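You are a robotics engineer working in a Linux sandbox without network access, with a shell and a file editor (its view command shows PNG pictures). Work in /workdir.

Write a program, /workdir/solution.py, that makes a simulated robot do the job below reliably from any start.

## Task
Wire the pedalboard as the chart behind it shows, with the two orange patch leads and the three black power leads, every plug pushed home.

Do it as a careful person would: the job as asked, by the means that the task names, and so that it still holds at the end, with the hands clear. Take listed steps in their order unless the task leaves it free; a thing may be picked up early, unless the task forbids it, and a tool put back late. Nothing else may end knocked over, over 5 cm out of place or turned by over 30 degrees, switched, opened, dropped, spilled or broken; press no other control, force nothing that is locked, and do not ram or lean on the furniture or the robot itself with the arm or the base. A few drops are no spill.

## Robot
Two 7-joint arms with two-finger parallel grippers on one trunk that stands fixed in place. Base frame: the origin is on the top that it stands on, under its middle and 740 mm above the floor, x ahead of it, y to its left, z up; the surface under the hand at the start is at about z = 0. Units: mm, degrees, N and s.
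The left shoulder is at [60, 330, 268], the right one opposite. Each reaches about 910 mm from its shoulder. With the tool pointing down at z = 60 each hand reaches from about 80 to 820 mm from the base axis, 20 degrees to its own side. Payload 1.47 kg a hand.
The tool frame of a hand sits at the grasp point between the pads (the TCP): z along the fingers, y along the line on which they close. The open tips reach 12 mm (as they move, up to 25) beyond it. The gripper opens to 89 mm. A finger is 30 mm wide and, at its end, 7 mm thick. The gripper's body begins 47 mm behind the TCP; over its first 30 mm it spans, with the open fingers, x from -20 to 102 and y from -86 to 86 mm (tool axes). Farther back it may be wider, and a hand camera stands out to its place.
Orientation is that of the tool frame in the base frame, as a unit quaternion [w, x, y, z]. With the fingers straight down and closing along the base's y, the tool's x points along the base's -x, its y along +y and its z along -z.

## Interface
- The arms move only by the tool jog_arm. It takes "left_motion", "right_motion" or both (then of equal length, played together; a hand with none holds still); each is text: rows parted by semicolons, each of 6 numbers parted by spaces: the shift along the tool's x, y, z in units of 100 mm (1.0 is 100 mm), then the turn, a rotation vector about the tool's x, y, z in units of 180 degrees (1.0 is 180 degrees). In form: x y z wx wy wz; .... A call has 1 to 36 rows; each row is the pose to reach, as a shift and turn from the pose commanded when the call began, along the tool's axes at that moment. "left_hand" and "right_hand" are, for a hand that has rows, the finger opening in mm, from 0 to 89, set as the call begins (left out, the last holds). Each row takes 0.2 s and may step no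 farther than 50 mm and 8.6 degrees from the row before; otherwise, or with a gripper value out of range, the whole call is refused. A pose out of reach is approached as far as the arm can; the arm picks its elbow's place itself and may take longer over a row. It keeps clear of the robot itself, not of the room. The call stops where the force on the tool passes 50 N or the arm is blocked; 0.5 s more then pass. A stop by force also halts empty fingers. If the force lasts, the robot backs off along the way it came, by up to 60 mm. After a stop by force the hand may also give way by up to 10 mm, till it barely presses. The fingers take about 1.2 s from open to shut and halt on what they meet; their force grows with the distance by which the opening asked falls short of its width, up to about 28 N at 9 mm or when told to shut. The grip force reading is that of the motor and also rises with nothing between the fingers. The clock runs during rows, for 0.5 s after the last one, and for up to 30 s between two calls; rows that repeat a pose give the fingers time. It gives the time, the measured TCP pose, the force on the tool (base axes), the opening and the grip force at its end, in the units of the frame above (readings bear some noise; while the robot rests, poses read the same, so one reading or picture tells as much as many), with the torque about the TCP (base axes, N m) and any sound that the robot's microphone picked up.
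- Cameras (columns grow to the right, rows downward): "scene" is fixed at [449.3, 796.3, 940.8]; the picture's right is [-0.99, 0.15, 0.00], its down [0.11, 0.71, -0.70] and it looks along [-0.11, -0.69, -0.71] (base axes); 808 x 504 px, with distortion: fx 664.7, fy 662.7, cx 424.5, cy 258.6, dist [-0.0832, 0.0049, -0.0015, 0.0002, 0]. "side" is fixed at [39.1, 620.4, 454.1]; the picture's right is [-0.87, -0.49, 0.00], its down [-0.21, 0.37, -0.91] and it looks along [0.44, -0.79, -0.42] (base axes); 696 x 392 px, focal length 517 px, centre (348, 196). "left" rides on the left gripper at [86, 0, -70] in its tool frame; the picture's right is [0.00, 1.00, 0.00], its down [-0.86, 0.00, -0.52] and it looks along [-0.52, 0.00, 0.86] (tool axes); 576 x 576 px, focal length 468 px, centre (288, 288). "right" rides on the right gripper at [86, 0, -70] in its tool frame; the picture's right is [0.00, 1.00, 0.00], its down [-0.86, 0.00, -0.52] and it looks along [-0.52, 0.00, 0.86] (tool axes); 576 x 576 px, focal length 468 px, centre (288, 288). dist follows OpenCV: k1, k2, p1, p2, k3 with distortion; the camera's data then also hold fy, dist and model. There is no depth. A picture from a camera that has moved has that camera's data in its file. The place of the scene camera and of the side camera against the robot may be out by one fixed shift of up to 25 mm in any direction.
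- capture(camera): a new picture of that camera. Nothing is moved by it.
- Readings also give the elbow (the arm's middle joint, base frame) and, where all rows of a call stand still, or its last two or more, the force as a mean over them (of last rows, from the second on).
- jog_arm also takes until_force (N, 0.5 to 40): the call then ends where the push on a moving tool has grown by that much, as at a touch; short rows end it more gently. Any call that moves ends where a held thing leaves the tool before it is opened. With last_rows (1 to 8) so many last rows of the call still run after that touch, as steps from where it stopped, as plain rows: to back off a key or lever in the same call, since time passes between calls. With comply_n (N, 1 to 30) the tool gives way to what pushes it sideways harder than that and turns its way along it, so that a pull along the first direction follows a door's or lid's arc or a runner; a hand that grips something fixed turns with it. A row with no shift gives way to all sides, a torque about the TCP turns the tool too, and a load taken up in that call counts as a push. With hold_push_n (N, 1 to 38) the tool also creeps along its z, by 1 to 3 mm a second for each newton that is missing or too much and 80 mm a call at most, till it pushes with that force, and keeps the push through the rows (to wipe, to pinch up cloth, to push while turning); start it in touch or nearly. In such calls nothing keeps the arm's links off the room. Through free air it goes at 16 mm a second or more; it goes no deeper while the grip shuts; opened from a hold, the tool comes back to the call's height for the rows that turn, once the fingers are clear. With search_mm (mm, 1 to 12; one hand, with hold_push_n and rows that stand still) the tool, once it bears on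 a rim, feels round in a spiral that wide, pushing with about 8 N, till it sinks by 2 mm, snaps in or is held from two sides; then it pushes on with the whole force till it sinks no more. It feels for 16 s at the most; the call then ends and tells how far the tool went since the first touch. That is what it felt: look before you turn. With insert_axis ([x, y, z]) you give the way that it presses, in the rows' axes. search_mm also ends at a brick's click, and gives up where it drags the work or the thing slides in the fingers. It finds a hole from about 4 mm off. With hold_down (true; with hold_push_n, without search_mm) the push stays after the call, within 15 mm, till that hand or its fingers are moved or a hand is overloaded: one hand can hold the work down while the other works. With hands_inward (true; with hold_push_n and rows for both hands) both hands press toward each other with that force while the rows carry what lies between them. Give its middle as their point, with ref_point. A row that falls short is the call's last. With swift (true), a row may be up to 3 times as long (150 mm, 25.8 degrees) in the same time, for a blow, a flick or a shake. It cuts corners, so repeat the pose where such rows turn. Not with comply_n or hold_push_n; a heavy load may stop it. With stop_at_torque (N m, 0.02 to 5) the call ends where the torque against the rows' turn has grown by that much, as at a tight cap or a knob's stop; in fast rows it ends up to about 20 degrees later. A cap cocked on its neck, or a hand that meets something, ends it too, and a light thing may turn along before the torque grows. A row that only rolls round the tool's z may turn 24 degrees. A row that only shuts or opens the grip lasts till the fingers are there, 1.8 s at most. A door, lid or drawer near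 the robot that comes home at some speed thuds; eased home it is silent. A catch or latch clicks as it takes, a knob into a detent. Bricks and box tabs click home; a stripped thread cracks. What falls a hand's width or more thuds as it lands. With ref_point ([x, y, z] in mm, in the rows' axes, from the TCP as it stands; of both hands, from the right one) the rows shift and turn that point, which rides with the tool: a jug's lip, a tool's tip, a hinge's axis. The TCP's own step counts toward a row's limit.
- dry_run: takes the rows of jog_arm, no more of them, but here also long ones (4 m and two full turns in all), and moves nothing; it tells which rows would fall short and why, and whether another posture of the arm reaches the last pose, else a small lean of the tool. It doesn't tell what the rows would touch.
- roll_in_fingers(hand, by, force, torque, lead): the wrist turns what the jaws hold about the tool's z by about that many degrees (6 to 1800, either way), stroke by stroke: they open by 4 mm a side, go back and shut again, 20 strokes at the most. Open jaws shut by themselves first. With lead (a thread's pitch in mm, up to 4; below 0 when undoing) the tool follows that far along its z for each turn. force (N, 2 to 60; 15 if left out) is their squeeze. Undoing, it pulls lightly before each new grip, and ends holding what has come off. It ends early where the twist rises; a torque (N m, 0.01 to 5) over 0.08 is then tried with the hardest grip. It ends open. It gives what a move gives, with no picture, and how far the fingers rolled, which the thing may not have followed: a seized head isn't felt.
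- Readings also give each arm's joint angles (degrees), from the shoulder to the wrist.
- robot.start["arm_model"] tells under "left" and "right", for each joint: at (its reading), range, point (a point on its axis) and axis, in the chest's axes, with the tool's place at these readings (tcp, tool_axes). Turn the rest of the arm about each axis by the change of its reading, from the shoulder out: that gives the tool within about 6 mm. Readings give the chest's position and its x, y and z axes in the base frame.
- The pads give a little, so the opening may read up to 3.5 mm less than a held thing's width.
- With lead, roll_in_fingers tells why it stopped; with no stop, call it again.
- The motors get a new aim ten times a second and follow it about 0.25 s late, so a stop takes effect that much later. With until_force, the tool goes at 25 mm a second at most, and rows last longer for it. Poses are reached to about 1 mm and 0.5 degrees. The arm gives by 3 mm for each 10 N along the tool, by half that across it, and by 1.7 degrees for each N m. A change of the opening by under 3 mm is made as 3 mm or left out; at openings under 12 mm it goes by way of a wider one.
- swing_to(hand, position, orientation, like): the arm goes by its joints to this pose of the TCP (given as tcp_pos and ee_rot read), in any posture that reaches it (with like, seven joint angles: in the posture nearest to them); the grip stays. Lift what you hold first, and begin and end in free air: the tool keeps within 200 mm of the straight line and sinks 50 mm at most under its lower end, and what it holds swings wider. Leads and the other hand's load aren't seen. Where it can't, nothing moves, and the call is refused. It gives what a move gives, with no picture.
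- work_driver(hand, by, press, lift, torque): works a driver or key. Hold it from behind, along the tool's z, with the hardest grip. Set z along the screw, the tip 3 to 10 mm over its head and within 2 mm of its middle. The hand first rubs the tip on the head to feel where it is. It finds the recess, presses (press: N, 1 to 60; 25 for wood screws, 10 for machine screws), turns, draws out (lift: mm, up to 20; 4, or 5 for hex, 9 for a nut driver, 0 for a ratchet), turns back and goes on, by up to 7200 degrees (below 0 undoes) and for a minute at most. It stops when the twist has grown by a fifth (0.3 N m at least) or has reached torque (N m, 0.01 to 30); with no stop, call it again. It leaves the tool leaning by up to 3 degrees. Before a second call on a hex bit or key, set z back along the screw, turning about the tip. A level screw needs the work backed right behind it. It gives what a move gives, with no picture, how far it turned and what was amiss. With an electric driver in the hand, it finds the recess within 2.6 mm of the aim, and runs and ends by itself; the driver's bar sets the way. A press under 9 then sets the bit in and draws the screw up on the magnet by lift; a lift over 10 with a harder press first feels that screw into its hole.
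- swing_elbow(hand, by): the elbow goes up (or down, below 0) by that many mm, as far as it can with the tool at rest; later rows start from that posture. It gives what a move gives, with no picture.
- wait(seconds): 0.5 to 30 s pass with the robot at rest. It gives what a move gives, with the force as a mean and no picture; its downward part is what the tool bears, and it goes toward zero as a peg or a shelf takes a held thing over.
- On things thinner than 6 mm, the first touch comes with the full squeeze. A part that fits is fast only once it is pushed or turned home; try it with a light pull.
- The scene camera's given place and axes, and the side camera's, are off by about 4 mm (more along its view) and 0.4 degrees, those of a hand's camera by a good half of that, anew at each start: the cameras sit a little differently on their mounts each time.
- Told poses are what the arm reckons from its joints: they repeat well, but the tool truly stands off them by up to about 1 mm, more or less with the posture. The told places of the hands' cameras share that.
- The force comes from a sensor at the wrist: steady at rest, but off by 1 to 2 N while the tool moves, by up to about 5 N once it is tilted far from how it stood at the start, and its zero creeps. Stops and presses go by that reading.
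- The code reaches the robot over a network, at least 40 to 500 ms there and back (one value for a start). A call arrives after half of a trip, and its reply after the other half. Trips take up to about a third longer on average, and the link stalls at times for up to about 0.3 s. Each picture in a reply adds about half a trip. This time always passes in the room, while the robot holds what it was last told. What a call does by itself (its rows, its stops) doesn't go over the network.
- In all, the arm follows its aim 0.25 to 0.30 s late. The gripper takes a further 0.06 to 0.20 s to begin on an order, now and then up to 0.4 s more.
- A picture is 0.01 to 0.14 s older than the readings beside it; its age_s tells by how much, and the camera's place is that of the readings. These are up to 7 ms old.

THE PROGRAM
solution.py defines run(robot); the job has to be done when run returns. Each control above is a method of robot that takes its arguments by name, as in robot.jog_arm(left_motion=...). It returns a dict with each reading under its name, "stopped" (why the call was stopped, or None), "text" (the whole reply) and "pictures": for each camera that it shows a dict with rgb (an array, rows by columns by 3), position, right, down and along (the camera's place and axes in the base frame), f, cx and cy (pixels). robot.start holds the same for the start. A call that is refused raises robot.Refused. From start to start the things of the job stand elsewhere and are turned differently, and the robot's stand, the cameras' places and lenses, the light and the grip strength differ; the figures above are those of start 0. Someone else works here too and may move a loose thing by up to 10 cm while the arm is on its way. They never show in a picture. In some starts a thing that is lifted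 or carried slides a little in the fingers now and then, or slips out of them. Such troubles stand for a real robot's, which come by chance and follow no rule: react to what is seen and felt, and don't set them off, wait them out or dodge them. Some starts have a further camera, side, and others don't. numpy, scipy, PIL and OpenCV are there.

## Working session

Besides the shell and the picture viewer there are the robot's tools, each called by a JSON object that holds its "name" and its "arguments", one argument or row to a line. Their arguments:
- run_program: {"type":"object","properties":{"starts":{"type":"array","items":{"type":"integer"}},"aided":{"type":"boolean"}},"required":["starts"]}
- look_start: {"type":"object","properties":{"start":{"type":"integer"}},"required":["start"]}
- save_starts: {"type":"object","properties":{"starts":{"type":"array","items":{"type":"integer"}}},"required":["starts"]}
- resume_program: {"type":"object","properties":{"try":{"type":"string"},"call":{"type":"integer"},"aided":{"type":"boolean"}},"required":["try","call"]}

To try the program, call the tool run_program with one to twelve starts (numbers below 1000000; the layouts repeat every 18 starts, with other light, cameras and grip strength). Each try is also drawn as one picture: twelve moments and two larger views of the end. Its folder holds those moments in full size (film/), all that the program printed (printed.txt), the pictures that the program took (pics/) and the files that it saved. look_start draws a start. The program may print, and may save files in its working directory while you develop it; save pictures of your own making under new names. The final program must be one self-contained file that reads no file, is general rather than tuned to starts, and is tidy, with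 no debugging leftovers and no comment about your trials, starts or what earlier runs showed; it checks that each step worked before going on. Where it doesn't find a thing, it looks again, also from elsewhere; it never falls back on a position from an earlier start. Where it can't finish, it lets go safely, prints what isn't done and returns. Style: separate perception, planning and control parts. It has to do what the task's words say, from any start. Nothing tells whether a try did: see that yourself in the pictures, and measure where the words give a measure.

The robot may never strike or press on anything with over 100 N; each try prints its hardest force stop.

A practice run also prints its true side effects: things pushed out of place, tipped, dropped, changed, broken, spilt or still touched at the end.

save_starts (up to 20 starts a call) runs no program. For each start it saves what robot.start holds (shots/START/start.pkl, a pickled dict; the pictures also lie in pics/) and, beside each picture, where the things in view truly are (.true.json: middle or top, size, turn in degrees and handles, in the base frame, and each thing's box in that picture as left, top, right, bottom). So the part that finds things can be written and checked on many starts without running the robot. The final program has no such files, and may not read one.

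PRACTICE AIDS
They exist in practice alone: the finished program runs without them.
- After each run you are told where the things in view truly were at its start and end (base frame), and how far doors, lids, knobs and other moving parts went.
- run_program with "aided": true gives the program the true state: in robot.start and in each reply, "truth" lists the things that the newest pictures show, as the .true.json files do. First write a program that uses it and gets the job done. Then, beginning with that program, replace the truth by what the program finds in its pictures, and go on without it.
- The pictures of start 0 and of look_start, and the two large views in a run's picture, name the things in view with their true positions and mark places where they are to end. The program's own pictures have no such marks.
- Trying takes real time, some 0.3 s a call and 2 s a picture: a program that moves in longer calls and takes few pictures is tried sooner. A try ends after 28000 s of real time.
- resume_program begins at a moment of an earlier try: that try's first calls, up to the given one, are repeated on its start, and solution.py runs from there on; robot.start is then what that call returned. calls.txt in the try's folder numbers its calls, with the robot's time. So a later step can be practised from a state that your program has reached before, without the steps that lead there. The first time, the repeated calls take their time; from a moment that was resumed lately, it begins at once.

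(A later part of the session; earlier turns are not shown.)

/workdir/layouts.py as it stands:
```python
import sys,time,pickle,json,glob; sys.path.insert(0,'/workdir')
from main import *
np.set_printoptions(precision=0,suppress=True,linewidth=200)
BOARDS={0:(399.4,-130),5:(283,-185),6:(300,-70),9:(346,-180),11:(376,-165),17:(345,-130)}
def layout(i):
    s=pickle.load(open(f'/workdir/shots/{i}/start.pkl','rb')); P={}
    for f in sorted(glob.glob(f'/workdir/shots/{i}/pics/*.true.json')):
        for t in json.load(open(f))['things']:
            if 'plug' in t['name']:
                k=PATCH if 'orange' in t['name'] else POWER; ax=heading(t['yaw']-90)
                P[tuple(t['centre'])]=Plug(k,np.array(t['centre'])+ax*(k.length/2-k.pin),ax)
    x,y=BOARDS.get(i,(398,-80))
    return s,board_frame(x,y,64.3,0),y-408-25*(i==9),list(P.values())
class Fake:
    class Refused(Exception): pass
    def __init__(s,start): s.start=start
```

```bash
cd /workdir && cat src/c_plan.py
```

```text
# ======================================================================================
# Planning: the arms, the room, and ways through it
# ======================================================================================

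def hand_spheres(opening):
    """Spheres (x, y, z, radius) that cover a gripper, in its tool frame; the fingers come first."""
    half, reach = opening / 2, 25 - 13 * (opening / 89) ** 2
    spheres = []
    for side in (-1, 1):
        spheres += [(x, side * (half + 3.5), reach - z, 4.5) for x in (-12, 0, 12) for z in (4, 14, 24, 35)]
        spheres += [(0, side * (half + 6.5), reach - z, 7) for z in (13, 23, 33)]
    for side in (-1, 1):
        spheres += [(0, side * (half + 11), reach - 50, 15), (0, side * (38 + 0.36 * opening), -48, 17)]
        spheres += [(2, side * 22, z, r) for z, r in ((-72, 32), (-100, 34), (-130, 36))]
        spheres += [(0, side * 44, -165, 14)]
    spheres += [(88, 0, -83, 22), (62, 0, -103, 10), (44, 0, -116, 10), (-42, 0, -101, 27)]
    return np.array(spheres, float)


FINGER_SPHERES = 30


class Arm:
    """Kinematics and bulk of one arm. Postures come as arrays of shape (n, 7)."""

    def __init__(self, start, side):
        model = start["arm_model"][side]
        chest = Pose(np.array(start["chest position"], float), np.array(start["chest axes"], float).T)
        self.zero = np.array(model["at"], float)
        self.low, self.high = (np.array(model["range"], float) + (3, -3)).T
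        self.points = chest.out(model["point"])
        self.axes = unit(np.array(model["axis"]) @ chest.R.T)
        self.tool = Pose(chest.out(model["tcp"]),
                         Rotation.from_matrix(chest.R @ np.array(model["tool_axes"]).T).as_matrix())
        self.cross = np.array([np.cross(np.eye(3), axis) for axis in self.axes])
        self.link_of, self.centres, self.radii = self._link_spheres()

    def _link_spheres(self):
        mirror = np.sign(self.axes[0][2])
        upper, fore = mirror * self.axes[2], mirror * self.axes[4]
        out2, out4, out6 = (-mirror * self.axes[k] for k in (1, 3, 5))
        shoulder, elbow, wrist, flange = self.points[[0, 3, 4, 6]]
        root = wrist - 342.5 * fore
        chains = [
            (0, 48, [shoulder - 230 * UP, shoulder - 110 * UP]),
            (1, 47, [shoulder - 70 * UP, shoulder]),
            (2, 43, [shoulder - 85 * out2, shoulder - 80 * out2 + 110 * upper, shoulder + 130 * upper]),
            (3, 46, [shoulder + 165 * upper, shoulder + 230 * upper, elbow]),
            (4, 42, [elbow + 45 * out4, elbow + 92 * out4, root + 85 * out4 + 90 * fore, root + 100 * fore]),
            (5, 42, [root + 140 * fore, root + 200 * fore]),
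            (5, 35, [root + 225 * fore + 45 * out6, wrist + 72 * out6 - 70 * fore, wrist + 65 * out6]),
            (6, 41, [wrist + 25 * out6, wrist, flange - 97 * self.tool.R[:, 2], flange]),
        ]
        spheres = []
        for link, radius, corners in chains:
            spheres.append((link, corners[0], radius))
            for a, b in zip(corners, corners[1:]):
                count = math.ceil(np.linalg.norm(b - a) / 40)
                spheres += [(link, a + (b - a) * (k + 1) / count, radius) for k in range(count)]
        return tuple(np.array(column) for column in zip(*spheres))

    def _links(self, q):
        angles = np.radians(q - self.zero)[:, :, None, None]
        steps = np.eye(3) + np.sin(angles) * self.cross + (1 - np.cos(angles)) * (self.cross @ self.cross)
        R, t = [np.broadcast_to(np.eye(3), (len(q), 3, 3))], [np.zeros((len(q), 3))]
        for k in range(7):
            R.append(R[-1] @ steps[:, k])
            t.append(t[-1] + (R[-2] - R[-1]) @ self.points[k])
        return np.stack(R, 1), np.stack(t, 1)

    def tools(self, q):
        R, t = self._links(q)
        return R[:, 7] @ self.tool.p + t[:, 7], R[:, 7] @ self.tool.R

    def pose(self, q):
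        p, R = self.tools(np.array([q], float))
        return Pose(p[0], R[0])

    def spheres(self, q, opening):
        """Centres (n, m, 3) and radii (m) of the links' spheres, followed by the hand's."""
        R, t = self._links(q)
        links = np.einsum("nmij,mj->nmi", R[:, self.link_of], self.centres) + t[:, self.link_of]
        hand = hand_spheres(opening)
        centres = np.einsum("nij,mj->nmi", R[:, 7], self.tool.out(hand[:, :3])) + t[:, 7, None]
        return np.concatenate([links, centres], 1), np.concatenate([self.radii, hand[:, 3]])

    def _jacobian(self, q):
        """The tool's positions and axes, and its motion (n, 7, 6) per radian of each joint."""
        R, t = self._links(q)
        p = R[:, 7] @ self.tool.p + t[:, 7]
        axes = np.einsum("nkij,kj->nki", R[:, :7], self.axes)
        points = np.einsum("nkij,kj->nki", R[:, :7], self.points) + t[:, :7]
        return p, R[:, 7] @ self.tool.R, np.concatenate([np.cross(axes, p[:, None] - points) / 300, axes], 2)

    def _step(self, q, goal, damping):
        """The least joint motion towards a pose, and the miss before it in mm."""
        p, R, J = self._jacobian(q)
        spin = Rotation.from_matrix(goal.R @ R.transpose(0, 2, 1)).as_rotvec()
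        miss = np.concatenate([(goal.p - p) / 300, spin], 1)
        dq = J @ np.linalg.solve(J.transpose(0, 2, 1) @ J + damping * np.eye(6), miss[..., None])
        return np.degrees(dq[..., 0]), 300 * np.linalg.norm(miss, axis=1)

    def solve(self, goal, seeds):
        """Distinct postures that reach a pose, searched from the seed postures."""
        q = np.array(seeds, float)
        for count in range(36):
            dq, miss = self._step(q, goal, 0.02 if count < 15 else 1e-4)
            q += dq * np.minimum(1, 25 / (np.abs(dq).max(1, keepdims=True) + 1e-9))
            q[:, [0, 2, 4, 6]] = (q[:, [0, 2, 4, 6]] + 180) % 360 - 180
            q[:, [1, 3, 5]] = np.clip(q, self.low, self.high)[:, [1, 3, 5]]
        q = q[(miss < 0.3) & self.within_limits(q)]
        return q[np.sort(np.unique(np.round(q / 8), axis=0, return_index=True)[1])]

    def follow(self, q, poses):
        """The postures (steps, n, 7) that straight jogs through the poses lead to, and which ones get there."""
        track, good = [np.array(q, float)], np.ones(len(q), bool)
        for a, b in zip(poses, poses[1:]):
            distance, angle = a.gap(b)
            count = max(1, math.ceil(distance / 20), math.ceil(angle / 5))
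            for k in range(count):
                q, goal = track[-1], a.towards(b, (k + 1) / count)
                for _ in range(2):
                    dq, miss = self._step(q, goal, 1e-4)
                    q = q + np.clip(dq, -25, 25)
                good &= (miss < 5) & self.within_limits(q) & (np.abs(q - track[-1]).max(1) < 18)
                track.append(q)
        return np.array(track), good

    def self_motion(self, q, way, step, count):
        """Postures, a step apart, that the arm passes as it swings its elbow one way with the tool at rest."""
        goal, chain, last = self.pose(q), [], None
        for _ in range(count):
            idle = np.linalg.svd(self._jacobian(q[None])[2][0])[0][:, 6]
            idle = idle * (way if last is None else np.sign(idle @ last))
            q, last = q + step * idle / np.abs(idle).max(), idle
            for _ in range(3):
                q = q + self._step(q[None], goal, 1e-4)[0][0]
            if not self.within_limits(q):
                break
            chain.append(q)
        return np.array(chain)

    def within_limits(self, q):
        return ((q >= self.low) & (q <= self.high)).all(-1)


def box_distance(points, low, high):
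    beyond = np.maximum(np.subtract(low, points), np.subtract(points, high))
    return np.linalg.norm(np.maximum(beyond, 0), axis=-1) + np.minimum(beyond.max(-1), 0)


def rod_distance(points, a, b):
    a, b = np.asarray(a, float), np.asarray(b, float)
    share = np.clip((points - a) @ (b - a) / ((b - a) @ (b - a)), 0, 1)
    return np.linalg.norm(points - a - share[..., None] * (b - a), axis=-1)


def sphere_gap(a, a_radii, b, b_radii):
    """The least gap between two sets of spheres, for each posture."""
    squares = (a * a).sum(-1)[:, :, None] + (b * b).sum(-1)[:, None] - 2 * a @ b.transpose(0, 2, 1)
    return (np.sqrt(np.maximum(squares, 0)) - a_radii[:, None] - b_radii).min((1, 2))


class Room:
    """What the arms have to keep clear of."""

    def __init__(self, wall_y, board=None):
        self.wall_y = wall_y
        self.board = board
        self.standing = {}
        self.hanging = None

    def fixed_distance(self, points):
        """From the wall, the chart and the robot's own mast."""
        distance = points[..., 1] - self.wall_y
        distance = np.minimum(distance, rod_distance(points, (-5, 0, 90), (-190, 0, 790)) - 25)
        distance = np.minimum(distance, box_distance(points, (-90, -48, 0), (80, 48, 118)))
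        if self.board is not None:
            local = self.board.into(points)
            distance = np.minimum(distance, 125 + 0.3 * np.clip(points[..., 2], 0, 450) - local[..., 0])
        return distance

    def work_distance(self, points):
        """From the table, the board and the plugs that stand in it."""
        distance = points[..., 2]
        if self.board is not None:
            local = self.board.into(points)
            for low, high in BOARD_BOXES:
                distance = np.minimum(distance, box_distance(local, low, high))
            for jack, kind in self.standing.items():
                foot = np.array(JACKS[jack])
                distance = np.minimum(distance, rod_distance(local, foot, foot + UP * kind.body) - kind.radius)
        return distance

    def cord_distance(self, points):
        """From where cords may be: the loops over the board, and a lead that hangs from a hand."""
        distance = np.full(points.shape[:-1], np.inf)
        if self.standing:
            distance = box_distance(self.board.into(points), (-130, -170, -65), (130, 170, 100))
        if self.hanging is not None:
            distance = np.minimum(distance, rod_distance(points, *self.hanging) - 25)
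        return distance


SIDES = ("left", "right")
OTHER = {"left": "right", "right": "left"}


class Trouble(Exception):
    """A step could not be done or did not work."""


class NoWay(Trouble):
    """No free way was found, so nothing has moved."""


class Planner:
    """Finds postures and ways for one arm at a time.

    `state` gives each arm's (posture, opening); of an arm that it leaves out only the column counts.
    """

    EASY = np.array([10, -15, 15, 125, 0, 65, 0], float)
    EASY_WEIGHT = np.array([0.06, 0.12, 0.06, 0.03, 0.10, 0.05, 0.0])
    TRAVEL_WEIGHT = np.array([1, 1.2, 1, 1, 0.6, 0.6, 0.3])

    def __init__(self, arms, room):
        self.arms, self.room = arms, room
        self.caution = 0.0
        self.random = np.random.default_rng(0)
        self.seeds = self.random.uniform([-100, -55, -100, 70, -80, 10, -175], [100, 45, 100, 165, 80, 120, 175], (60, 7))

    def clearance(self, side, q, state, fine=False):
        """The room to spare, beyond the margins, at each posture. Fine work lets the fingers touch things."""
        arm = self.arms[side]
        centres, radii = arm.spheres(q, state[side][1])
        links = len(arm.radii)
        link_of = np.concatenate([arm.link_of, np.full(len(radii) - links, 7)])
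        moving = link_of > 1
        coarse = np.ones(len(radii), bool)
        coarse[links:links + FINGER_SPHERES] = False
        coarse[links:links + FINGER_SPHERES:4] = True
        spare = (self.room.fixed_distance(centres[:, moving]) - radii[moving]).min(1) - 8 - self.caution / 2

        near = link_of > 4
        if fine:
            near[links:links + FINGER_SPHERES] = False
            spare = np.minimum(spare, 4 * (self.room.work_distance(centres[:, near]) - radii[near]).min(1) - 8)
        else:
            spare = np.minimum(spare, (self.room.work_distance(centres[:, near]) - radii[near]).min(1) - 15)
            spare = np.minimum(spare, (self.room.cord_distance(centres[:, near]) - radii[near]).min(1))

        inner, outer = link_of <= 2, (link_of >= 5) & coarse
        own = sphere_gap(centres[:, inner], radii[inner], centres[:, outer], radii[outer])
        spare = np.minimum(spare, own - (12 if fine else 19) - self.caution)
        other = self.arms[OTHER[side]]
        other_q, other_opening = state.get(OTHER[side], (other.zero, 0))
        others, other_radii = other.spheres(np.atleast_2d(other_q), other_opening)
        mine, its = moving & coarse, coarse if OTHER[side] in state else ~moving
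        return np.minimum(spare, sphere_gap(centres[:, mine], radii[mine], others[:, its], other_radii[its]) - 15 - self.caution)

    def merit(self, side, q, poses, state, fine):
        """How well jogs through the poses would go from each posture; minus infinity where they fail."""
        arm = self.arms[side]
        track, good = arm.follow(q, poses)
        merit = np.full(len(q), -np.inf)
        track = track[:, good]
        if good.any():
            spare = self.clearance(side, track.reshape(-1, 7), state, fine).reshape(track.shape[:2])
            slack = np.minimum(track - arm.low, arm.high - track).min((0, 2))
            unease = np.abs(track - self.EASY).max(0) @ self.EASY_WEIGHT
            allowed = spare.min(0) >= np.minimum(0, spare[0] - 1)
            merit[good] = np.where(allowed, np.minimum(spare[1:].min(0) if len(spare) > 1 else spare[0], 30)
                                   + 1.5 * np.minimum(slack, 15) - unease, -np.inf)
        return merit

    def postures(self, side, poses, state, fine=False, wrist=0):
        """(merit, posture) for the first pose, best first, from which jogs lead on through the rest.

        `wrist` is the sign that the last joint must have, or 0 for either.
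        """
        now = state[side][0]
        q = self.arms[side].solve(poses[0], np.vstack([now, self.seeds]))
        q = q[q[:, 6] * wrist >= 0]
        if len(q):
            q = q[self.clearance(side, q, state) >= 0]
        if not len(q):
            return []
        merit = self.merit(side, q, poses, state, fine) - 0.06 * np.abs(q - now) @ self.TRAVEL_WEIGHT
        return [(merit[k], q[k]) for k in np.argsort(-merit) if np.isfinite(merit[k])]

    def _swings(self, side, poses, state, fine, beside):
        """(merit, postures) of the elbow swings after which jogs through the poses work, best first."""
        arm, now = self.arms[side], state[side][0]
        least = min(0, self.clearance(side, now[None], state, fine)[0] - 1)
        chains = [[now]]
        for way in (1, -1):
            chain = arm.self_motion(now, way, step=8, count=16)
            if len(chain):
                free = np.append(self.clearance(side, chain, state, fine) >= least, False)
                chains += [[now, *chain[:k + 1]] for k in range(int(np.argmin(free)))]
        merit = self.merit(side, np.array([chain[-1] for chain in chains]), poses, {side: state[side], **beside}, fine)
        merit -= [9 + len(chain) if len(chain) > 1 else 0 for chain in chains]
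        return [(merit[k], chains[k]) for k in np.argsort(-merit) if np.isfinite(merit[k])]

    def elbow_swings(self, paths, state, fine):
        """For one arm or both, the postures that lead with the tool at rest to the best one for
        jogs through its poses; or None if there is none."""
        if len(paths) == 1:
            (side, poses), = paths.items()
            swings = self._swings(side, poses, state, fine, {OTHER[side]: state[OTHER[side]]})
            return {side: swings[0][1][:0:-3][::-1]} if swings else None
        count = max(math.ceil(max(a.gap(b)[0] / 18, a.gap(b)[1] / 4.5)) for poses in paths.values()
                    for a, b in zip(poses, poses[1:])) + 1
        options = {}
        for side, poses in paths.items():
            steps = [poses[0]] + [a.towards(b, (k + 1) / count) for a, b in zip(poses, poses[1:]) for k in range(count)]
            swings = self._swings(side, poses, state, fine, {})[:14]
            if not swings:
                return None
            tracks = self.arms[side].follow(np.array([chain[-1] for _, chain in swings]), steps)[0]
            options[side] = [(merit, chain, tracks[:, k]) for k, (merit, chain) in enumerate(swings)]
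        pairs = sorted(itertools.product(options["left"], options["right"]), key=lambda pair: -pair[0][0] - pair[1][0])
        for (_, left_chain, left_track), (_, right_chain, right_track) in pairs[:40]:
            beside = {"left": state["left"], "right": (right_track, state["right"][1])}
            spare = self.clearance("left", left_track, beside, fine)
            if spare.min() >= min(0, spare[0] - 1):
                return {"left": left_chain[:0:-3][::-1], "right": right_chain[:0:-3][::-1]}
        return None

    def route(self, side, choices, state, fine, wrist, keep):
        """(index, postures on the way) for the best of several lists of poses, the earlier preferred; or None."""
        ranked = []
        for index, poses in enumerate(choices):
            ranked += [(merit - 4 * index, index, q) for merit, q in self.postures(side, poses, state, fine, wrist)[:2]]
            if len(ranked) >= 4 and max(option[0] for option in ranked) > 30 - 4 * index:
                break
        for _, index, q in sorted(ranked, key=lambda option: -option[0])[:6]:
            way = self.way(side, q, state, keep)
            if way is not None:
                return index, way
        return None

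    def way(self, side, goal, state, keep=None):
        """Postures that lead to a goal by straight moves of the joints, or None.

        `keep(positions, axes)` tells which tool poses are allowed on the way.
        """
        arm, now = self.arms[side], state[side][0]
        lack = min(0, self.clearance(side, now[None], state)[0])

        def line(a, b):
            count = max(1, math.ceil((np.abs(b - a) * self.TRAVEL_WEIGHT).max() / 2.5))
            q = a + np.linspace(0, 1, count + 1)[1:, None] * (b - a)
            least = np.minimum(0, lack - 2 + 0.25 * np.abs(q - now).max(1)) if lack else 0
            free = self.clearance(side, q, state) >= least
            if keep is not None:
                free &= keep(*arm.tools(q))
            return q[:int(np.argmin(np.append(free, False)))], free.all()

        middle, roll = (now + goal) / 2, np.arange(7) == 6
        detours = [[], [np.where(roll, now, goal)], [np.where(roll, goal, now)],
                   [np.where(roll, now, middle), np.where(roll, goal, middle)]]
        paths = ([now, *detour, goal] for detour in detours)
        path = next((path for path in paths if all(line(a, b)[1] for a, b in zip(path, path[1:]))), None)
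        path = path or self._grow_trees(arm, now, goal, line)
        if path is None:
            return None
        short = [now]
        while len(path) > 1:
            k = next(k for k in range(len(path) - 1, 0, -1) if k == 1 or line(path[0], path[k])[1])
            pieces = math.ceil((np.abs(path[k] - path[0]) * self.TRAVEL_WEIGHT).max() / 45)
            short += [path[0] + (path[k] - path[0]) * (n + 1) / pieces for n in range(pieces)]
            path = path[k:]
        return short[1:]

    def _grow_trees(self, arm, start, goal, line):
        """Grows a random tree of postures from each end until the two meet."""
        trees = [([start], [None]), ([goal], [None])]

        def reach(tree, target):
            nodes, parents = tree
            k = int(np.argmin(np.linalg.norm((np.array(nodes) - target) * self.TRAVEL_WEIGHT, axis=1)))
            free, whole = line(nodes[k], target)
            if len(free) < 3 and not whole:
                return None, False
            nodes.append(target if whole else free[-2])
            parents.append(k)
            return nodes[-1], whole

        def branch(tree):
            k, path = len(tree[0]) - 1, []
            while k is not None:
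                path.append(tree[0][k])
                k = tree[1][k]
            return path

        for count in range(250):
            middle = start + self.random.uniform(-0.1, 1.1) * (goal - start)
            target = np.clip(middle + self.random.normal(0, 10 + 0.2 * count, 7), arm.low, arm.high)
            node, _ = reach(trees[count % 2], target)
            if node is not None and reach(trees[1 - count % 2], node)[1]:
                return branch(trees[0])[::-1] + branch(trees[1])[1:]
        return None
```

```bash
cd /workdir && cat src/bb_see.py src/bb_see2.py
```

```text
# ======================================================================================
# Perception
# ======================================================================================

class View:
    """A hand camera's picture. The camera's axes are the picture's right, its down and the line of sight."""

    def __init__(self, rgb, camera, focal, centre, side):
        self.rgb, self.camera, self.focal, self.centre, self.side = rgb, camera, focal, centre, side

    @staticmethod
    def of(picture, side):
        axes = Rotation.from_matrix(np.column_stack([picture["right"], picture["down"], picture["along"]]))
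        camera = Pose(np.array(picture["position"], float), axes.as_matrix())
        centre = np.array([picture["cx"], picture["cy"]]) - 0.5
        return View(np.asarray(picture["rgb"], np.float32), camera, picture["f"], centre, side)

    def corrected(self, mount):
        """This view with the camera shifted (mm) and turned (degrees) in its own axes."""
        camera = Pose(self.camera.out(mount[:3]), self.camera.R @ Rotation.from_rotvec(mount[3:], degrees=True).as_matrix())
        return View(self.rgb, camera, self.focal, self.centre, self.side)

    def pixels(self, points):
        local = self.camera.into(points)
        return self.centre + self.focal * local[..., :2] / np.maximum(local[..., 2:], 1e-3)

    def shows(self, points, border=2):
        pixels = self.pixels(points)
        return ((pixels >= border) & (pixels <= np.array(self.rgb.shape[1::-1]) - 1 - border)).all(-1)

    def clear_of_fingers(self, points):
        """Whether the points lie in a part of the picture that the hand's wide open fingers leave free."""
        across, down = np.moveaxis((self.pixels(points) - self.centre) / self.focal, -1, 0)
        return (down < 0.1) | (np.abs(across) < 0.33)

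    def sample(self, points, image=None):
        """The picture's colours, or another image's values, where the points lie."""
        image = self.rgb if image is None else image
        pixels = np.clip(self.pixels(points), -1e4, 1e4).astype(np.float32)
        flat = pixels.reshape(-1, 2)
        rows = np.resize(flat, (math.ceil(len(flat) / 1000), 1000, 2))
        values = cv2.remap(image, rows, None, cv2.INTER_LINEAR, borderMode=cv2.BORDER_REPLICATE)
        return values.reshape(-1, *image.shape[2:])[:len(flat)].reshape(pixels.shape[:-1] + image.shape[2:])


def level_grid(x_range, y_range, z, pitch):
    x, y = np.meshgrid(np.arange(*x_range, pitch), np.arange(*y_range, pitch), indexing="ij")
    return np.stack([x, y, np.full_like(x, z, dtype=float)], -1)


def brightness(rgb):
    return np.log(rgb.mean(-1) + 8)


# ---- The board

def board_frame(x, y, z, yaw):
    return Pose(np.array([x, y, z], float), turn(UP, yaw))


def jack_spots(view):
    """Places at the height of the jacks where the picture shows a dark dot of a jack's size."""
    grid = level_grid((80, 700), (-560, 400), JACK_HEIGHT, 0.8)
    light = ndimage.gaussian_filter(view.sample(grid).max(-1), 0.8)
    light = np.log(light + 8)
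    angles = np.radians(np.arange(0, 360, 30))
    rim = np.array([ndimage.shift(light, (5.3 * math.cos(a), 5.3 * math.sin(a)), order=1, mode="nearest") for a in angles])
    contrast = (np.sort(rim, 0)[1] - ndimage.gaussian_filter(light, 1.2)) * view.shows(grid, 8)
    peaks = (contrast == ndimage.maximum_filter(contrast, 11)) & (contrast > 0.12)
    return grid[peaks][np.argsort(-contrast[peaks])[:250]]


def has_pedal_colours(views, board):
    """Whether the pedals and the supply, as far as they show, have the colours that the chart gives them."""
    tests = [((-62, -108), lambda r, g, b: b > 0.6 * r and r < 1.5 * g and g > 50),
             ((-62, 0), lambda r, g, b: r > 1.45 * g and g > b),
             ((-62, 108), lambda r, g, b: g > 1.05 * r and g > b),
             ((65, 0), lambda r, g, b: b > 0.95 * r and b > 0.95 * g)]
    votes = []
    for (x, y), test in tests:
        patch = board.out(level_grid((x - 15, x + 15), (y - 38, y + 38), 0, 4).reshape(-1, 3))
        seen = [test(*np.median(view.sample(patch), 0)) for view in views if view.shows(patch).mean() > 0.9]
        if seen:
            votes.append(any(seen))
    return len(votes) >= 2 and all(votes)


def find_board(views):
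    """The board's rough pose from the pattern of its jacks, or None."""
    spots = np.vstack([jack_spots(view) for view in views])[:, :2]
    if len(spots) < 6:
        return None
    tree = KDTree(spots)
    options = []
    for yaw in np.arange(-30, 30.1, 1.5):
        pattern = (JACK_POINTS @ turn(UP, yaw).T)[:, :2]
        origins = (spots[:, None] - pattern).reshape(-1, 2)
        misses = tree.query(origins[:, None] + pattern, distance_upper_bound=5)[0]
        votes = np.maximum(0, 1 - (misses / 5) ** 2).sum(1)
        options += [(votes[k], *origins[k], yaw) for k in np.argsort(-votes)[:6]]
    for votes, x, y, yaw in sorted(options, reverse=True)[:40]:
        board = board_frame(x, y, JACK_HEIGHT, yaw)
        if votes >= 6 and has_pedal_colours(views, board):
            return board
    return None


def jack_centre(view, near, reach):
    """The middle of an empty jack within reach of a place, from the edge of its dark hole; or None."""
    if not view.shows(near, 14):
        return None
    angles = np.radians(np.arange(0, 360, 15))
    spokes = np.stack([np.cos(angles), np.sin(angles), 0 * angles], -1)
    light = ndimage.gaussian_filter(view.rgb.max(-1), 0.6)
    trials = near + level_grid((-reach, reach + 0.1), (-reach, reach + 0.1), 0, 0.5).reshape(-1, 1, 3)
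    step = np.log(view.sample(trials + 4.1 * spokes, light) + 8) - np.log(view.sample(trials + 2.2 * spokes, light) + 8)
    score = np.percentile(step, 25, axis=1) + step.mean(1)
    if np.percentile(step[np.argmax(score)], 25) < 0.12:
        return None
    centre = trials[np.argmax(score), 0]
    radii = np.arange(1.8, 4.6, 0.1)
    for _ in range(2):
        profile = view.sample(centre + radii[:, None, None] * spokes, light)
        half = (profile[:4].mean(0) + profile[-12:].max(0)) / 2
        edge = radii[0] + 0.1 * (np.cumsum(profile > half, 0) == 0).sum(0)
        shift = np.linalg.lstsq(np.column_stack([spokes[:, :2], np.ones(len(edge))]), edge, rcond=None)[0]
        centre = centre + (shift[0], shift[1], 0)
    return centre if np.std(edge - spokes[:, :2] @ shift[:2]) < 0.35 else None


def empty_jacks(view, board, standing):
    """Those of the jacks with a plug on record that show their hole. A patch plug's collar looks like one."""
    collars = [board.out(JACKS[jack]) + kind.body * UP for jack, kind in standing.items() if kind is PATCH]
    places = {jack: board.out(JACKS[jack]) for jack in standing}
    return [jack for jack, place in places.items() if jack_centre(view, place, 1.5) is not None
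            and all(rod_distance(collar, place, view.camera.p) > 9 for collar in collars)]


def calibrate(views, board):
    """Fits the board's pose, and how each hand camera sits on its mount, to the jacks in the views.

    Returns the board, the mounts, and for each side the number of views that took part.
    """
    def unpack(values):
        return board_frame(*values[:4]), {"left": values[4:10], "right": values[10:16]}

    values = np.concatenate([board.p, [azimuth_of(board.R[:, 0])], np.zeros(12)])
    for reach in (8, 3):
        board, mounts = unpack(values)
        sightings = []
        for view in views:
            fitted = view.corrected(mounts[view.side])
            found = [(local, jack_centre(fitted, board.out(local), reach)) for local in JACK_POINTS]
            found = [(local, fitted.pixels(centre)) for local, centre in found if centre is not None]
            if len(found) >= 4:
                sightings.append((view, *map(np.array, zip(*found))))

        def misses(values):
            board, mounts = unpack(values)
            sags = values[16:].reshape(-1, 6)
            rows = [[(values[2] - JACK_HEIGHT) / 0.7], values[4:16] / np.tile([2, 2, 4, 0.25, 0.25, 0.25], 2),
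                    (sags / [0.4, 0.4, 0.4, 0.06, 0.06, 0.06]).ravel()]
            for (view, local, pixels), sag in zip(sightings, sags):
                rows.append((view.corrected(mounts[view.side] + sag).pixels(board.out(local)) - pixels).ravel() / 0.15)
            return np.concatenate(rows)

        values = np.concatenate([values[:16], np.zeros(6 * len(sightings))])
        values = least_squares(misses, values, loss="soft_l1", f_scale=2, max_nfev=40).x
    used = {side: sum(view.side == side for view, _, _ in sightings) for side in SIDES}
    return (*unpack(values), used)


# ---- The wall

def find_wall(views, board):
    """The y at which the table's top ends to the right of the board, or as far as it is seen to go on."""
    grid = level_grid((board.p[0] - 260, board.p[0] + 60), (board.p[1] - 620, board.p[1] - 190), 0, 2.0)
    ys, warmth = grid[0, :, 1], []
    for view in views:
        colour = np.log(view.sample(grid) + 8)
        seen = view.shows(grid) & view.clear_of_fingers(grid)
        warmth.append(np.ma.array(colour[..., 0] - colour[..., 2], mask=~seen))
    steps = np.ma.concatenate([rows[:, 10:] - rows[:, :-10] for rows in warmth])
    profile = np.where(steps.count(0) >= 40, np.ma.median(steps, 0).filled(0), np.nan)
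    if np.isnan(profile).all():
        return None
    profile = ndimage.uniform_filter1d(np.nan_to_num(profile), 7) + 0 * profile
    if np.nanmax(profile) > 0.12:
        return ys[np.nanargmax(profile) + 5]
    return ys[np.argmax(np.isfinite(profile)) + 5]


# ---- Plugs

LYING_SCORE = 0.3
CORD_SCORE = 0.25
HANGING_SCORE = 0.45


@dataclass
class Plug:
    """`front` is the middle of the body's front face, `axis` runs towards the point.

    A place on a cord is given as a plug whose rear end lies there, `down_cord` mm from the real one's.
    """
    kind: Kind
    front: np.ndarray
    axis: np.ndarray
    score: float = 0.0
    down_cord: float = 0.0

    def at(self, behind):
        """The place on the axis that lies so far behind the body's front face."""
        return self.front - behind * self.axis

    @property
    def point(self):
        return self.at(-self.kind.pin)

    @property
    def rear(self):
        return self.at(self.kind.body + self.kind.relief)

    def with_rear(self, rear, axis, **changes):
        return replace(self, front=rear + (self.kind.body + self.kind.relief) * axis, axis=axis, **changes)

    def seen_from(self, pose):
        return replace(self, front=pose.into(self.front), axis=self.axis @ pose.R)

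    def carried_by(self, pose):
        return replace(self, front=pose.out(self.front), axis=pose.R @ self.axis)


def plug_outline(kind):
    """Bits of a plug's outline, by part: rows of (along, across, bulge, normal across, normal along)."""
    def flanks(stations, radius):
        return [(along, sign * radius, 0, sign, 0) for along in stations for sign in (-1, 1)]

    radius = 0.94 * kind.radius
    ring = radius - 1.6
    bulge = math.sqrt(radius ** 2 - ring ** 2)
    rear = -kind.body
    parts = {
        "left": flanks(np.linspace(rear + 3, -3, 6), radius)[0::2],
        "right": flanks(np.linspace(rear + 3, -3, 6), radius)[1::2],
        "front": [(0, across, bulge, 0, 1) for across in (-ring, ring)],
        "rear": [(rear, across, -bulge, 0, -1) for across in (-ring, ring)],
        "relief": flanks((rear - 0.55 * kind.relief, rear - 0.85 * kind.relief), 3.2),
        "cord": flanks((rear - kind.relief - 4, rear - kind.relief - 9), 2.1),
        "pin": flanks(np.linspace(4, kind.pin - 3, 3), kind.pin_radius) + [(kind.pin, 0, 0, 0, 1)],
        "neck": [(0, across, kind.pin_radius, 0, 1) for across in (-0.8, 0.8)],
    }
    return {name: np.array(rows, float) for name, rows in parts.items()}


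class PlugImage:
    """A view prepared for matching one kind of plug, blurred to `grain` mm at the distance of a place."""

    def __init__(self, view, kind, place, grain):
        self.view, self.kind, self.grain = view, kind, grain
        blur = max(0.7, 0.75 * grain * view.focal / np.linalg.norm(place - view.camera.p))
        colour = np.log(cv2.GaussianBlur(view.rgb, (0, 0), 0.6) + 10)
        dark = -colour.max(-1) / 0.75
        warm = (colour[..., 0] - colour[..., 2]) / 0.5
        orange = np.clip((colour[..., 0] - colour[..., 1] - 0.25) / 0.35, -0.2, 1.2)
        body = orange if kind is PATCH else 0.8 * dark - 0.6 * np.clip(warm, 0, 1.5)
        self.image = cv2.GaussianBlur(np.dstack([body, dark, warm]), (0, 0), blur)
        outline = plug_outline(kind)
        self.rows = np.vstack(list(outline.values()))
        self.part_of = np.repeat(list(outline), [len(rows) for rows in outline.values()])

    def blob(self, points):
        """How much more like a plug's body the picture is at the points than to their left and right."""
        aside = 2.2 * self.kind.radius * unit(np.cross(points - self.view.camera.p, UP))
        column = np.array([-8, 0, 8])[:, None, None] * UP + points
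        on, left, right = (self.view.sample(column + shift, self.image)[..., 0].mean(0) for shift in (0, aside, -aside))
        return np.tanh(on - (left + right) / 2) * self.view.shows(points)

    def cord(self, points, directions):
        """How much the picture looks like a cord that lies on the table under the points, from about -1 to 1."""
        ground, aside = points * (1, 1, 0) + 2 * UP, 4.5 * np.cross(directions, UP)
        on, left, right = (self.view.sample(ground + shift, self.image)[..., 0] for shift in (0, aside, -aside))
        return np.tanh(2 * (on - (left + right) / 2)) * self.view.shows(ground)

    def parts(self, fronts, axes):
        """How well each part of the outline shows, from about -1 to 1, for many poses at once."""
        sight = unit(fronts - self.view.camera.p)
        across = unit(np.cross(axes, sight))
        along = np.cross(sight, across)
        slant = np.abs((axes * sight).sum(-1))
        s, t, bulge, normal_t, normal_s = self.rows.T[:, :, None]
        points = fronts[:, None] + s * axes[:, None] + t * across[:, None] + bulge * (slant[:, None] * along)[:, None]
        normals = self.grain * (normal_t * across[:, None] + normal_s * along[:, None])
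        step = self.view.sample(points - normals, self.image) - self.view.sample(points + normals, self.image)
        step *= (self.view.shows(points) & (slant < 0.93)[:, None])[..., None]
        body, dark, warm = np.moveaxis(step, -1, 0)
        edges = {"relief": dark, "pin": np.hypot(dark, warm) - 0.1}
        return {name: np.tanh(1.3 * edges.get(name, body)[:, self.part_of == name]).mean(1)
                for name in dict.fromkeys(self.part_of)}

    def match(self, fronts, axes):
        part = self.parts(fronts, axes)
        flanks = np.minimum(part["left"], part["right"]) + (part["left"] + part["right"]) / 2
        return (0.22 * flanks + 0.14 * part["front"] + 0.1 * part["rear"] + 0.08 * part["neck"]
                + 0.08 * part["relief"] + 0.06 * part["cord"] + 0.1 * part["pin"])


def best_match(images, fronts, axes):
    """The index and the score of the pose that fits all the images best."""
    scores = np.concatenate([np.mean([image.match(fronts[k:k + 4000], axes[k:k + 4000]) for image in images], 0)
                             for k in range(0, len(fronts), 4000)])
    return int(np.argmax(scores)), float(scores.max())


def refine_plug(views, plug, shift, lean, grains=(2.0, 1.1)):
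    """Fits a plug to the views. `shift` (mm) and `lean` give the spread of the search along each base axis."""
    random = np.random.default_rng(0)
    middle, axis, half = plug.at(plug.kind.body / 2), plug.axis, plug.kind.body / 2
    spread = 1.0
    for grain in grains:
        images = [PlugImage(view, plug.kind, middle, grain) for view in views]
        for _ in range(6):
            noise = random.normal(0, spread, (2, 250, 3))
            noise[:, 0] = 0
            middles, axes = middle + noise[0] * shift, unit(axis + noise[1] * lean)
            k, score = best_match(images, middles + half * axes, axes)
            middle, axis, spread = middles[k], axes[k], spread * 0.76
    return Plug(plug.kind, middle + half * axis, axis, score)


def has_plug_colours(view, plug):
    """Whether a lying plug's body is of its kind's colour and its pin stands out from the wood as metal."""
    kind, across = plug.kind, unit(np.cross(plug.axis, UP))
    body = np.array([plug.at(share * kind.body) for share in (0.25, 0.4, 0.55, 0.7)])
    pin = np.array([plug.at(-share * kind.pin) for share in (0.35, 0.5, 0.65, 0.8)])
    red, green, blue = np.median(np.log(view.sample(body) + 10), 0)
    on, beside = (np.log(np.array([view.sample(pin + offset * across) for offset in offsets]) + 10)
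                  for offsets in ((-1.5, 0, 1.5), (-7, -5.5, 5.5, 7)))
    shine = np.sort(on[..., 2].max(0) - np.median(beside[..., 2], 0))[-2]
    coolness = np.median(beside[..., 0] - beside[..., 2]) - np.median(on[1, :, 0] - on[1, :, 2])
    return view.shows(plug.point) and shine + 2 * coolness > 1 and (red - green > 0.42 if kind is PATCH else red - blue < 0.4)


def clutter(view, middle, axis, beyond):
    """The share of the ground on both sides of a lying thing, where the fingers come down, that isn't bare."""
    across = unit(np.cross(axis, UP))
    ground = np.array([middle + along * axis + sign * offset * across - 3 * UP for along in range(-16, 17, 2)
                       for sign in (-1, 1) for offset in np.arange(beyond, 21, 1.5)])
    colour = np.log(view.sample(ground) + 4)
    warmth = colour[:, 0] - colour[:, 2]
    return np.mean(np.abs(warmth - np.median(warmth)) > 0.22)


def lying_plugs(view, kind, room):
    """The plugs of a kind that lie flat on the open table, scored by how sure and how free they are."""
    x, y, _ = view.camera.p
    grid = level_grid((x - 330, x + 330), (y - 330, y + 330), kind.radius, 2.5)
    sight = (view.camera.p - grid) / (view.camera.p[2] - kind.radius)
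    free = view.shows(grid, 10) & view.clear_of_fingers(grid) & (room.fixed_distance(grid) > 0)
    for height in (2, 25, 55):
        free &= room.work_distance(grid + height * sight) > 3
    if not free.any():
        return []
    image = PlugImage(view, kind, grid[free].mean(0), 2.5)
    body = view.sample(grid, image.image)[..., 0]
    ridge = ndimage.uniform_filter(body, 3) - ndimage.grey_opening(body, size=(11, 11))
    middles = grid[free & (ridge > 0.3) & (ridge > ndimage.maximum_filter(ridge, 3) - 0.15)]
    if not len(middles):
        return []
    axes = np.array([heading(azimuth) for azimuth in range(0, 360, 10)])
    scores = np.array([image.match(middles + axis * kind.body / 2, np.tile(axis, (len(middles), 1))) for axis in axes])
    plugs = []
    for _ in range(14):
        a, k = np.unravel_index(np.argmax(scores), scores.shape)
        if scores[a, k] < 0.7 * LYING_SCORE:
            break
        plug = refine_plug([view], Plug(kind, middles[k] + axes[a] * kind.body / 2, axes[a]), (1.5, 1.5, 0), (0.08, 0.08, 0))
        scores[np.ix_(axes @ axes[a] > 0, np.linalg.norm(middles - middles[k], axis=1) < 12)] = 0
        if plug.score > LYING_SCORE and has_plug_colours(view, plug):
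            plugs.append(replace(plug, score=plug.score - 2 * clutter(view, plug.at(kind.body / 2), plug.axis, kind.radius + 3)))
            scores[:, rod_distance(middles, plug.front, plug.at(kind.body)) < 9] = 0
    return plugs


def trace_cord(view, plug, length, step=4.0):
    """Points a step apart along the cord that leaves a lying plug, as far as it shows."""
    image = PlugImage(view, plug.kind, plug.rear, 1.3)
    bends = np.radians(np.arange(-20, 21, 4))
    paths, angles, totals = plug.rear[None, None], np.radians([azimuth_of(-plug.axis)]), np.zeros(1)
    for _ in range(round(length / step)):
        parents, options = np.divmod(np.arange(len(paths) * len(bends)), len(bends))
        angles = angles[parents] + bends[options]
        directions = np.column_stack([np.cos(angles), np.sin(angles), 0 * angles])
        ends = paths[parents, -1] + step * directions
        totals = totals[parents] + image.cord(ends, directions) - 2.5 * bends[options] ** 2
        order = np.argsort(-totals)
        states = np.round(np.column_stack([ends[:, :2], 8 * angles]))[order]
        best = order[np.sort(np.unique(states, axis=0, return_index=True)[1])[:120]]
        paths, angles, totals = np.concatenate([paths[parents[best]], ends[best, None]], 1), angles[best], totals[best]
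    path = paths[0]
    faint = ndimage.uniform_filter1d(image.cord(path, unit(np.gradient(path, axis=0))), 4) < CORD_SCORE
    return path[:4 + int(np.argmax(np.append(faint[4:], True)))]


def cord_places(view, plug, step=4.0):
    """Places on a lying plug's cord that are straight enough to pinch and leave enough of it between two hands."""
    path = trace_cord(view, plug, min(plug.kind.cord - 150, 135), step)
    places = []
    for k in range(6, len(path) - 3, 4):
        middle = path[k - 3:k + 4].mean(0)
        if np.linalg.norm(middle - path[k]) < 2:
            place = plug.with_rear(middle, unit(path[k - 3] - path[k + 3]), down_cord=k * step)
            places.append(replace(place, score=plug.score - clutter(view, middle, place.axis, 6) - k * step / 1000))
    return places


def refine_cord_place(view, place):
    """Fits a place on a cord to a view from near by."""
    image = PlugImage(view, place.kind, place.rear, 1.3)
    options = [(place.rear + offset * np.cross(place.axis, UP), turn(UP, degrees) @ place.axis)
               for offset in np.arange(-6, 6.1, 0.5) for degrees in range(-15, 16, 3)]
    middles, axes = map(np.array, zip(*options))
    scores = np.mean([image.cord(middles + along * axes, axes) for along in range(-10, 11, 2)], 0)
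    k = np.argmax(scores)
    return place.with_rear(middles[k], axes[k], score=scores[k])


def hanging_plug(views, kind, near, reach):
    """The plug that hangs with its point more or less down and its body within reach of a place."""
    images = [PlugImage(view, kind, near, 3.0) for view in views]
    offsets = np.arange(-reach, reach + 1, 3.0)
    middles = near + np.stack(np.meshgrid(offsets, offsets, np.arange(-39, 58, 3.0)), -1).reshape(-1, 3)
    middles = middles[np.argsort(-np.sum([image.blob(middles) for image in images], 0))[:1500]]
    axes = unit([-UP] + [math.tan(math.radians(tilt)) * heading(azimuth) - UP
                         for tilt, step in ((15, 60), (30, 30), (45, 24)) for azimuth in range(0, 360, step)])
    middles, axes = np.repeat(middles, len(axes), 0), np.tile(axes, (len(middles), 1))
    fronts = middles + axes * kind.body / 2
    k, _ = best_match(images, fronts, axes)
    return refine_plug(views, Plug(kind, fronts[k], axes[k]), (2, 2, 3), (0.1, 0.1, 0.05), (3.0, 1.8, 1.0))


def moved(before, after):
    """Whether something stirred in front of a camera that was at rest."""
    a, b = (cv2.GaussianBlur(np.log(view.rgb + 15), (0, 0), 2.0) for view in (before, after))
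    change = np.abs(a - b - np.median(a - b, (0, 1))).max(-1)
    return (change > 0.15).sum() > 60
```

```bash
cd /workdir && cat dev.py fake.py; ls runs runs/020_start21 runs/020_start21/film
```

```text
import sys,pickle,time,traceback; sys.path.insert(0,'/workdir')
from main import *
import main
np.set_printoptions(precision=1,suppress=True,linewidth=200)
def things(r):
    t=r.get('truth'); t=t['things'] if isinstance(t,dict) else t
    return t or []
class Dev(Job):
    saved=None
    def look(self,side):
        v=super().look(side); self.saved=self.saved or []
        self.saved.append((cv2.imencode('.png',v.rgb.astype(np.uint8))[1],v.camera.p,v.camera.R,v.focal,v.centre,v.side,self.rig.readings['clock'],sys._getframe(1).f_code.co_name,
                           {s:(self.rig.pose(s).p,self.rig.pose(s).R,self.rig.opening(s),(self.holds[s].plug.front,self.holds[s].plug.axis) if s in self.holds else None) for s in SIDES}))
        return v
    def audit(self,label,only=None):
        if 'truth' not in self.rig.readings and 'truth' not in self.rig.robot.start: return
        T=[t for t in things(self.rig.robot.capture(camera='scene')) if 'plug' in t['name']]
        for s,h in self.holds.items():
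            pose=self.rig.pose(s); k=h.plug.kind; c=h.plug.at(k.length/2-k.pin)
            if not T or only not in (None,s): continue
            t=min(T,key=lambda t:np.linalg.norm(pose.into(t['centre'])-c))
            self.say(f"  [{label}] {s} in-hand error {pose.into(t['centre'])-c} tilt {t['tilt']} vs {angle_between(h.plug.carried_by(pose).axis,-UP):.0f} opening {self.rig.opening(s)}")
    def shut_on(self,side,plug):
        ok=super().shut_on(side,plug); self.look(side); self.say(f'  shut {ok} score {plug.score:.2f} tilt {angle_between(plug.axis,-UP):.0f} opening {self.rig.opening(side)}'); return ok
    def __init__(self,robot):
        super().__init__(robot); rig=self.rig; call=rig._call; rig.n=0; self.calls=[]
        def logged(name,**k):
            self.calls.append((name,k,rig.readings['clock'],rig.state()))
            try: r=call(name,**k)
            except Trouble:
                self.say(f"    REFUSED {k.get('hand')} {rig.posture(k['hand']) if 'hand' in k else ''} -> {np.array(k.get('like',0))} at {np.array(k.get('position',0))}"); raise
            rig.n+=1; heard=rig.readings.get('heard')
            if 'insert_axis' not in k and (r or heard): self.say(f"    {sys._getframe(2).f_code.co_name}/{sys._getframe(3).f_code.co_name}: {str(r)[:90]} heard {heard}")
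            return r
        rig._call=logged
    def hang(self,side):
        super().hang(side)
        if not self.holds[side].upright: self.audit('hung')
    def slide_up(self,*a,**k):
        super().slide_up(*a,**k); self.audit('over',a[0]); self.look(a[0])
    def plug_in(self,side,jack):
        rig=self.rig; push=rig.push
        def p(*a):
            r=push(*a); self.say(f"  push {r} miss {self.holds[side].plug.carried_by(rig.pose(side)).front-self.jack_place(jack)} {str(rig.readings['stopped'])[30:70]}"); return r
        rig.push=p
        try: super().plug_in(side,jack); (len(self.holds) or 'truth' not in rig.robot.start or leads(self,'done'))
        finally: del rig.push
def run(robot,cls=Dev):
    job=cls(robot)
    hp=main.hanging_plug
    def hanging(views,kind,near,reach):
        p=hp(views,kind,near,reach); job.say(f'  hanging off {p.at(kind.body/2)-near} tilt {angle_between(p.axis,-UP):.0f} score {p.score:.2f}'); return p
    main.hanging_plug=hanging
    lp=main.lying_plugs; rp=main.refine_plug
    def lying(view,kind,room):
        P=lp(view,kind,room); job.say('  lying '+' '.join(f'{p.front[0]:.0f},{p.front[1]:.0f}:{p.score:.2f}' for p in P)); return P
    main.lying_plugs=lying
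    def refine(views,plug,*a):
        p=rp(views,plug,*a)
        if sys._getframe(1).f_code.co_name=='pick_plug': job.say(f'  close {p.front} moved {np.linalg.norm(p.front-plug.front):.1f} score {p.score:.2f} way {sys._getframe(1).f_locals["way"]}')
        return p
    main.refine_plug=refine
    try: job.run()
    except Exception: traceback.print_exc(limit=-3,file=sys.stdout)
    finally:
        print('standing',len(job.room.standing)); print('_'*2600); pickle.dump(job.saved,open('views.pkl','wb')); pickle.dump(job.calls,open('calls.pkl','wb'))
def load(f):
    out=[]
    for im,p,R,fo,c,s,t,why,hands in pickle.load(open(f,'rb')):
        v=View(cv2.imdecode(im,1).astype(np.float32),Pose(p,R),fo,c,s); v.t,v.why,v.hands=t,why,hands; out.append(v)
    return out
def resumed(robot,start,board,wall,standing=(),cls=Dev):
    s=pickle.load(open(f'/workdir/shots/{start%18}/start.pkl','rb'))
    class F: start=s
    job=cls(F); job.rig.robot=robot; job.rig.readings=robot.start; job.room.board=board_frame(*board); job.room.wall_y=wall
    for link in CHART:
        for j in (link.left,link.right):
            if j in standing: job.room.standing[j]=link.kind
    return job
def sheet(V,name,cols=3,gamma=0.7):
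    ims=[(255*(v.rgb/255)**gamma).astype(np.uint8)[:,:,::-1].copy() for v in V]
    for im,v in zip(ims,V):
        if hasattr(v,'t'): cv2.putText(im,f'{v.t:.0f} {v.side} {v.why}',(4,18),0,0.6,(0,255,255),2)
    while len(ims)%cols: ims.append(ims[0]*0)
    cv2.imwrite(name,np.vstack([np.hstack(ims[k:k+cols]) for k in range(0,len(ims),cols)]))
def nominal(kind):
    ax=leaning(0,GRASP_LEAN).T@-UP
    return Hold(Plug(kind,GRASP_POINT+GRASP_BEHIND[kind]*ax,ax),True)
def leads(job,label):
    T=things(job.rig.robot.capture(camera='scene')); job.say(f"  [{label}] "+str([(t['name'][:1],job.room.board.into(t['centre']).round().tolist()) for t in T if 'lead' in t['name'] and t['centre'][2]>40]))
"""Kinematic stand-in: checks that the planner finds every move of the job in a layout."""
import sys,io,contextlib; sys.path.insert(0,'/workdir')
from layouts import *
import main
class KRobot:
    class Refused(Exception): pass
    def __init__(s,start):
        s.start=start; s.arms={h:Arm(start,h) for h in SIDES}; s.q={h:np.array(start[h+'_joint angles'],float) for h in SIDES}
        s.op={h:88.8 for h in SIDES}; s.t=0; s.calls=0; s.pics=0; s.width=12; s.swings=0; s.log=[]
    def read(s,**k):
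        r={'clock':s.t,'stopped':None,**k}; s.calls+=1
        for h in SIDES:
            p=s.arms[h].pose(s.q[h]); x,y,z,w=Rotation.from_matrix(p.R).as_quat()
            r.update({h+'_tcp_pos':p.p,h+'_ee_rot':[w,x,y,z],h+'_joint angles':s.q[h],h+'_opening':s.op[h],h+'_ft_force':[0,0,0],h+'_grip_force':0})
        return r
    def capture(s,camera): s.pics+=1; return {'pictures':s.start['pictures']}
    def wait(s,seconds): s.t+=seconds; return s.read()
    def swing_to(s,hand,position,orientation,like):
        s.log.append((hand,np.array(position),np.array(like)-s.q[hand])); s.q[hand]=np.array(like); s.t+=1.8; s.swings+=1; return s.read()
    def jog_arm(s,**k):
        stop=None; n=1
        for h in SIDES:
            if h+'_hand' in k: s.op[h]=k[h+'_hand'] or s.width
            if h+'_motion' in k:
                rows=[np.array(r.split(),float) for r in k[h+'_motion'].split(';')]; p=s.arms[h].pose(s.q[h]); n=len(rows)
                if 'insert_axis' in k: rows=[np.r_[np.array(k['insert_axis'])*((PATCH if s.width>13 else POWER).pin+4)/100,0,0,0]]
                P=[p]+[Pose(p.out(r[:3]*100),p.R@Rotation.from_rotvec(r[3:]*np.pi).as_matrix()) for r in rows]
                tr,good=s.arms[h].follow(s.q[h][None],P); s.q[h]=tr[-1,0]
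                if not good[0]: stop='fell short'
        s.t+=0.2*n+0.6
        return s.read(stopped=stop,**({'heard':'snap'} if 'insert_axis' in k else {}))
TRACE=main.trace_cord
def play(i,seed=0,place=None,fail=None):
    st,b,w,P=layout(i); R=KRobot(st); job=Job(R); rng=np.random.default_rng(seed)
    leads=[]
    while P:
        a=P.pop(0); k=min((k for k in range(len(P)) if P[k].kind is a.kind),key=lambda k:abs(np.linalg.norm(P[k].front-a.front)-36)+angle_between(P[k].axis,a.axis)); leads.append((a,P.pop(k)))
    main.find_board=lambda v:b; main.calibrate=lambda v,bb:(b,job.rig.mounts,{'left':3,'right':3}); main.find_wall=lambda v,bb:w
    main.jack_centre=lambda *a:None; main.moved=lambda *a:False; main.LYING_SCORE=main.HANGING_SCORE=0.4
    def trace(view,plug,length,step=4.0):
        if i==9 and plug.kind is PATCH and plug.front[1]>-400:
            import json; from PIL import Image
            d=json.load(open('/workdir/shots/9/pics/000_side.json')); d['rgb']=np.array(Image.open('/workdir/shots/9/pics/000_side.png').convert('RGB'))
            o=np.array([8,-18,0]); return TRACE(View.of(d,'left'),replace(plug,front=plug.front-o),length,step)+o
        return plug.rear-np.arange(0,length+1,step)[:,None]*plug.axis
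    main.trace_cord=trace; main.clutter=lambda *a:0; main.refine_cord_place=lambda v,p:replace(p,score=1)
    def lying(view,kind,room):
        R.width=2*kind.radius; side=job.last_side; cam=job.rig.pose(side).out(CAMERA_IN_TOOL)
        return [p for l in leads for p in l if p.kind is kind and np.abs(p.front-cam)[:2].max()<230]
    main.lying_plugs=lying
    def look(side): job.last_side=side; R.pics+=1; return View.of(st['pictures'][side],side)
    job.look=look
    main.refine_plug=lambda v,p,*a:Plug(p.kind,p.front,p.axis,1)
    main.hanging_plug=lambda v,kind,near,reach:Plug(kind,near+rng.normal(0,12,3)-UP*kind.body/2,unit(-UP+rng.normal(0,0.2,3)*(1,1,0)),1)
    pp=job.pick_plug
    def pick_plug(side,plug,way):
        R.width=3 if plug.down_cord else 2*plug.kind.radius-0.5; pp(side,plug,way); R.width=2*plug.kind.radius-0.5
        leads.remove(min((l for l in leads if l[0].kind is plug.kind),key=lambda l:min(np.linalg.norm(p.rear-plug.down_cord*p.axis-plug.rear) for p in l)) ) if 0 else leads.pop(min((k for k,l in enumerate(leads) if l[0].kind is plug.kind),key=lambda k:min(np.linalg.norm(p.rear-plug.down_cord*p.axis-plug.rear) for p in leads[k])))
        if plug.down_cord: print('by cord',side,plug.down_cord,plug.rear,way)
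    job.pick_plug=pick_plug
    hg=job.hang; hangs=[]
    def hang(side):
        n=len(R.log); hg(side); L=R.log[n:]
        if L: hangs.append(f"{side[0]}{len(L)}:{sum(np.abs(d[:6]).max() for _,_,d in L):.0f}/{sum(abs(d[6]) for _,_,d in L):.0f}/x{max(p[0] for _,p,_ in L):.0f}")
    job.hang=hang
    out=io.StringIO(); t=time.time()
    try:
        with contextlib.redirect_stdout(out): job.run()
        res='ok'
    except Trouble as e: res='FAILED'
    bad=[l for l in out.getvalue().split('\n') if l and not any(w in l for w in (' has a ','has taken','is plugged','board is at'))]
    print(i,res,len(job.room.standing),f't {R.t:.0f} calls {R.calls} swings {R.swings} pics {R.pics} cpu {time.time()-t:.0f}',bad[:3],' '.join(hangs),flush=True)
if __name__=='__main__':
    for i in sys.argv[1].split(','): play(int(i),place=eval(sys.argv[2]) if len(sys.argv)>2 else None)
runs:
002_start0
003_start0
004_start2
005_start0
005_start2
006_start2
007_start2
008_start2
009_start2
010_start2
011_start2
012_start2
013_start2
014_start2
015_start2
016_start2
017_start0
017_start1
017_start5
017_start7
018_start7
019_start24
019_start25
019_start27
019_start30
020_start21
020_start22
020_start26
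020_start31
020_start35
020_start42

runs/020_start21:
calls.pkl
calls.txt
film
film.png
pics
printed.txt
solution.py
views.pkl

runs/020_start21/film:
00_0s.png
01_69s.png
02_161s.png
03_321s.png
04_540s.png
05_697s.png
06_803s.png
07_989s.png
08_1193s.png
09_1309s.png
10_1431s.png
11_1476s.png
```

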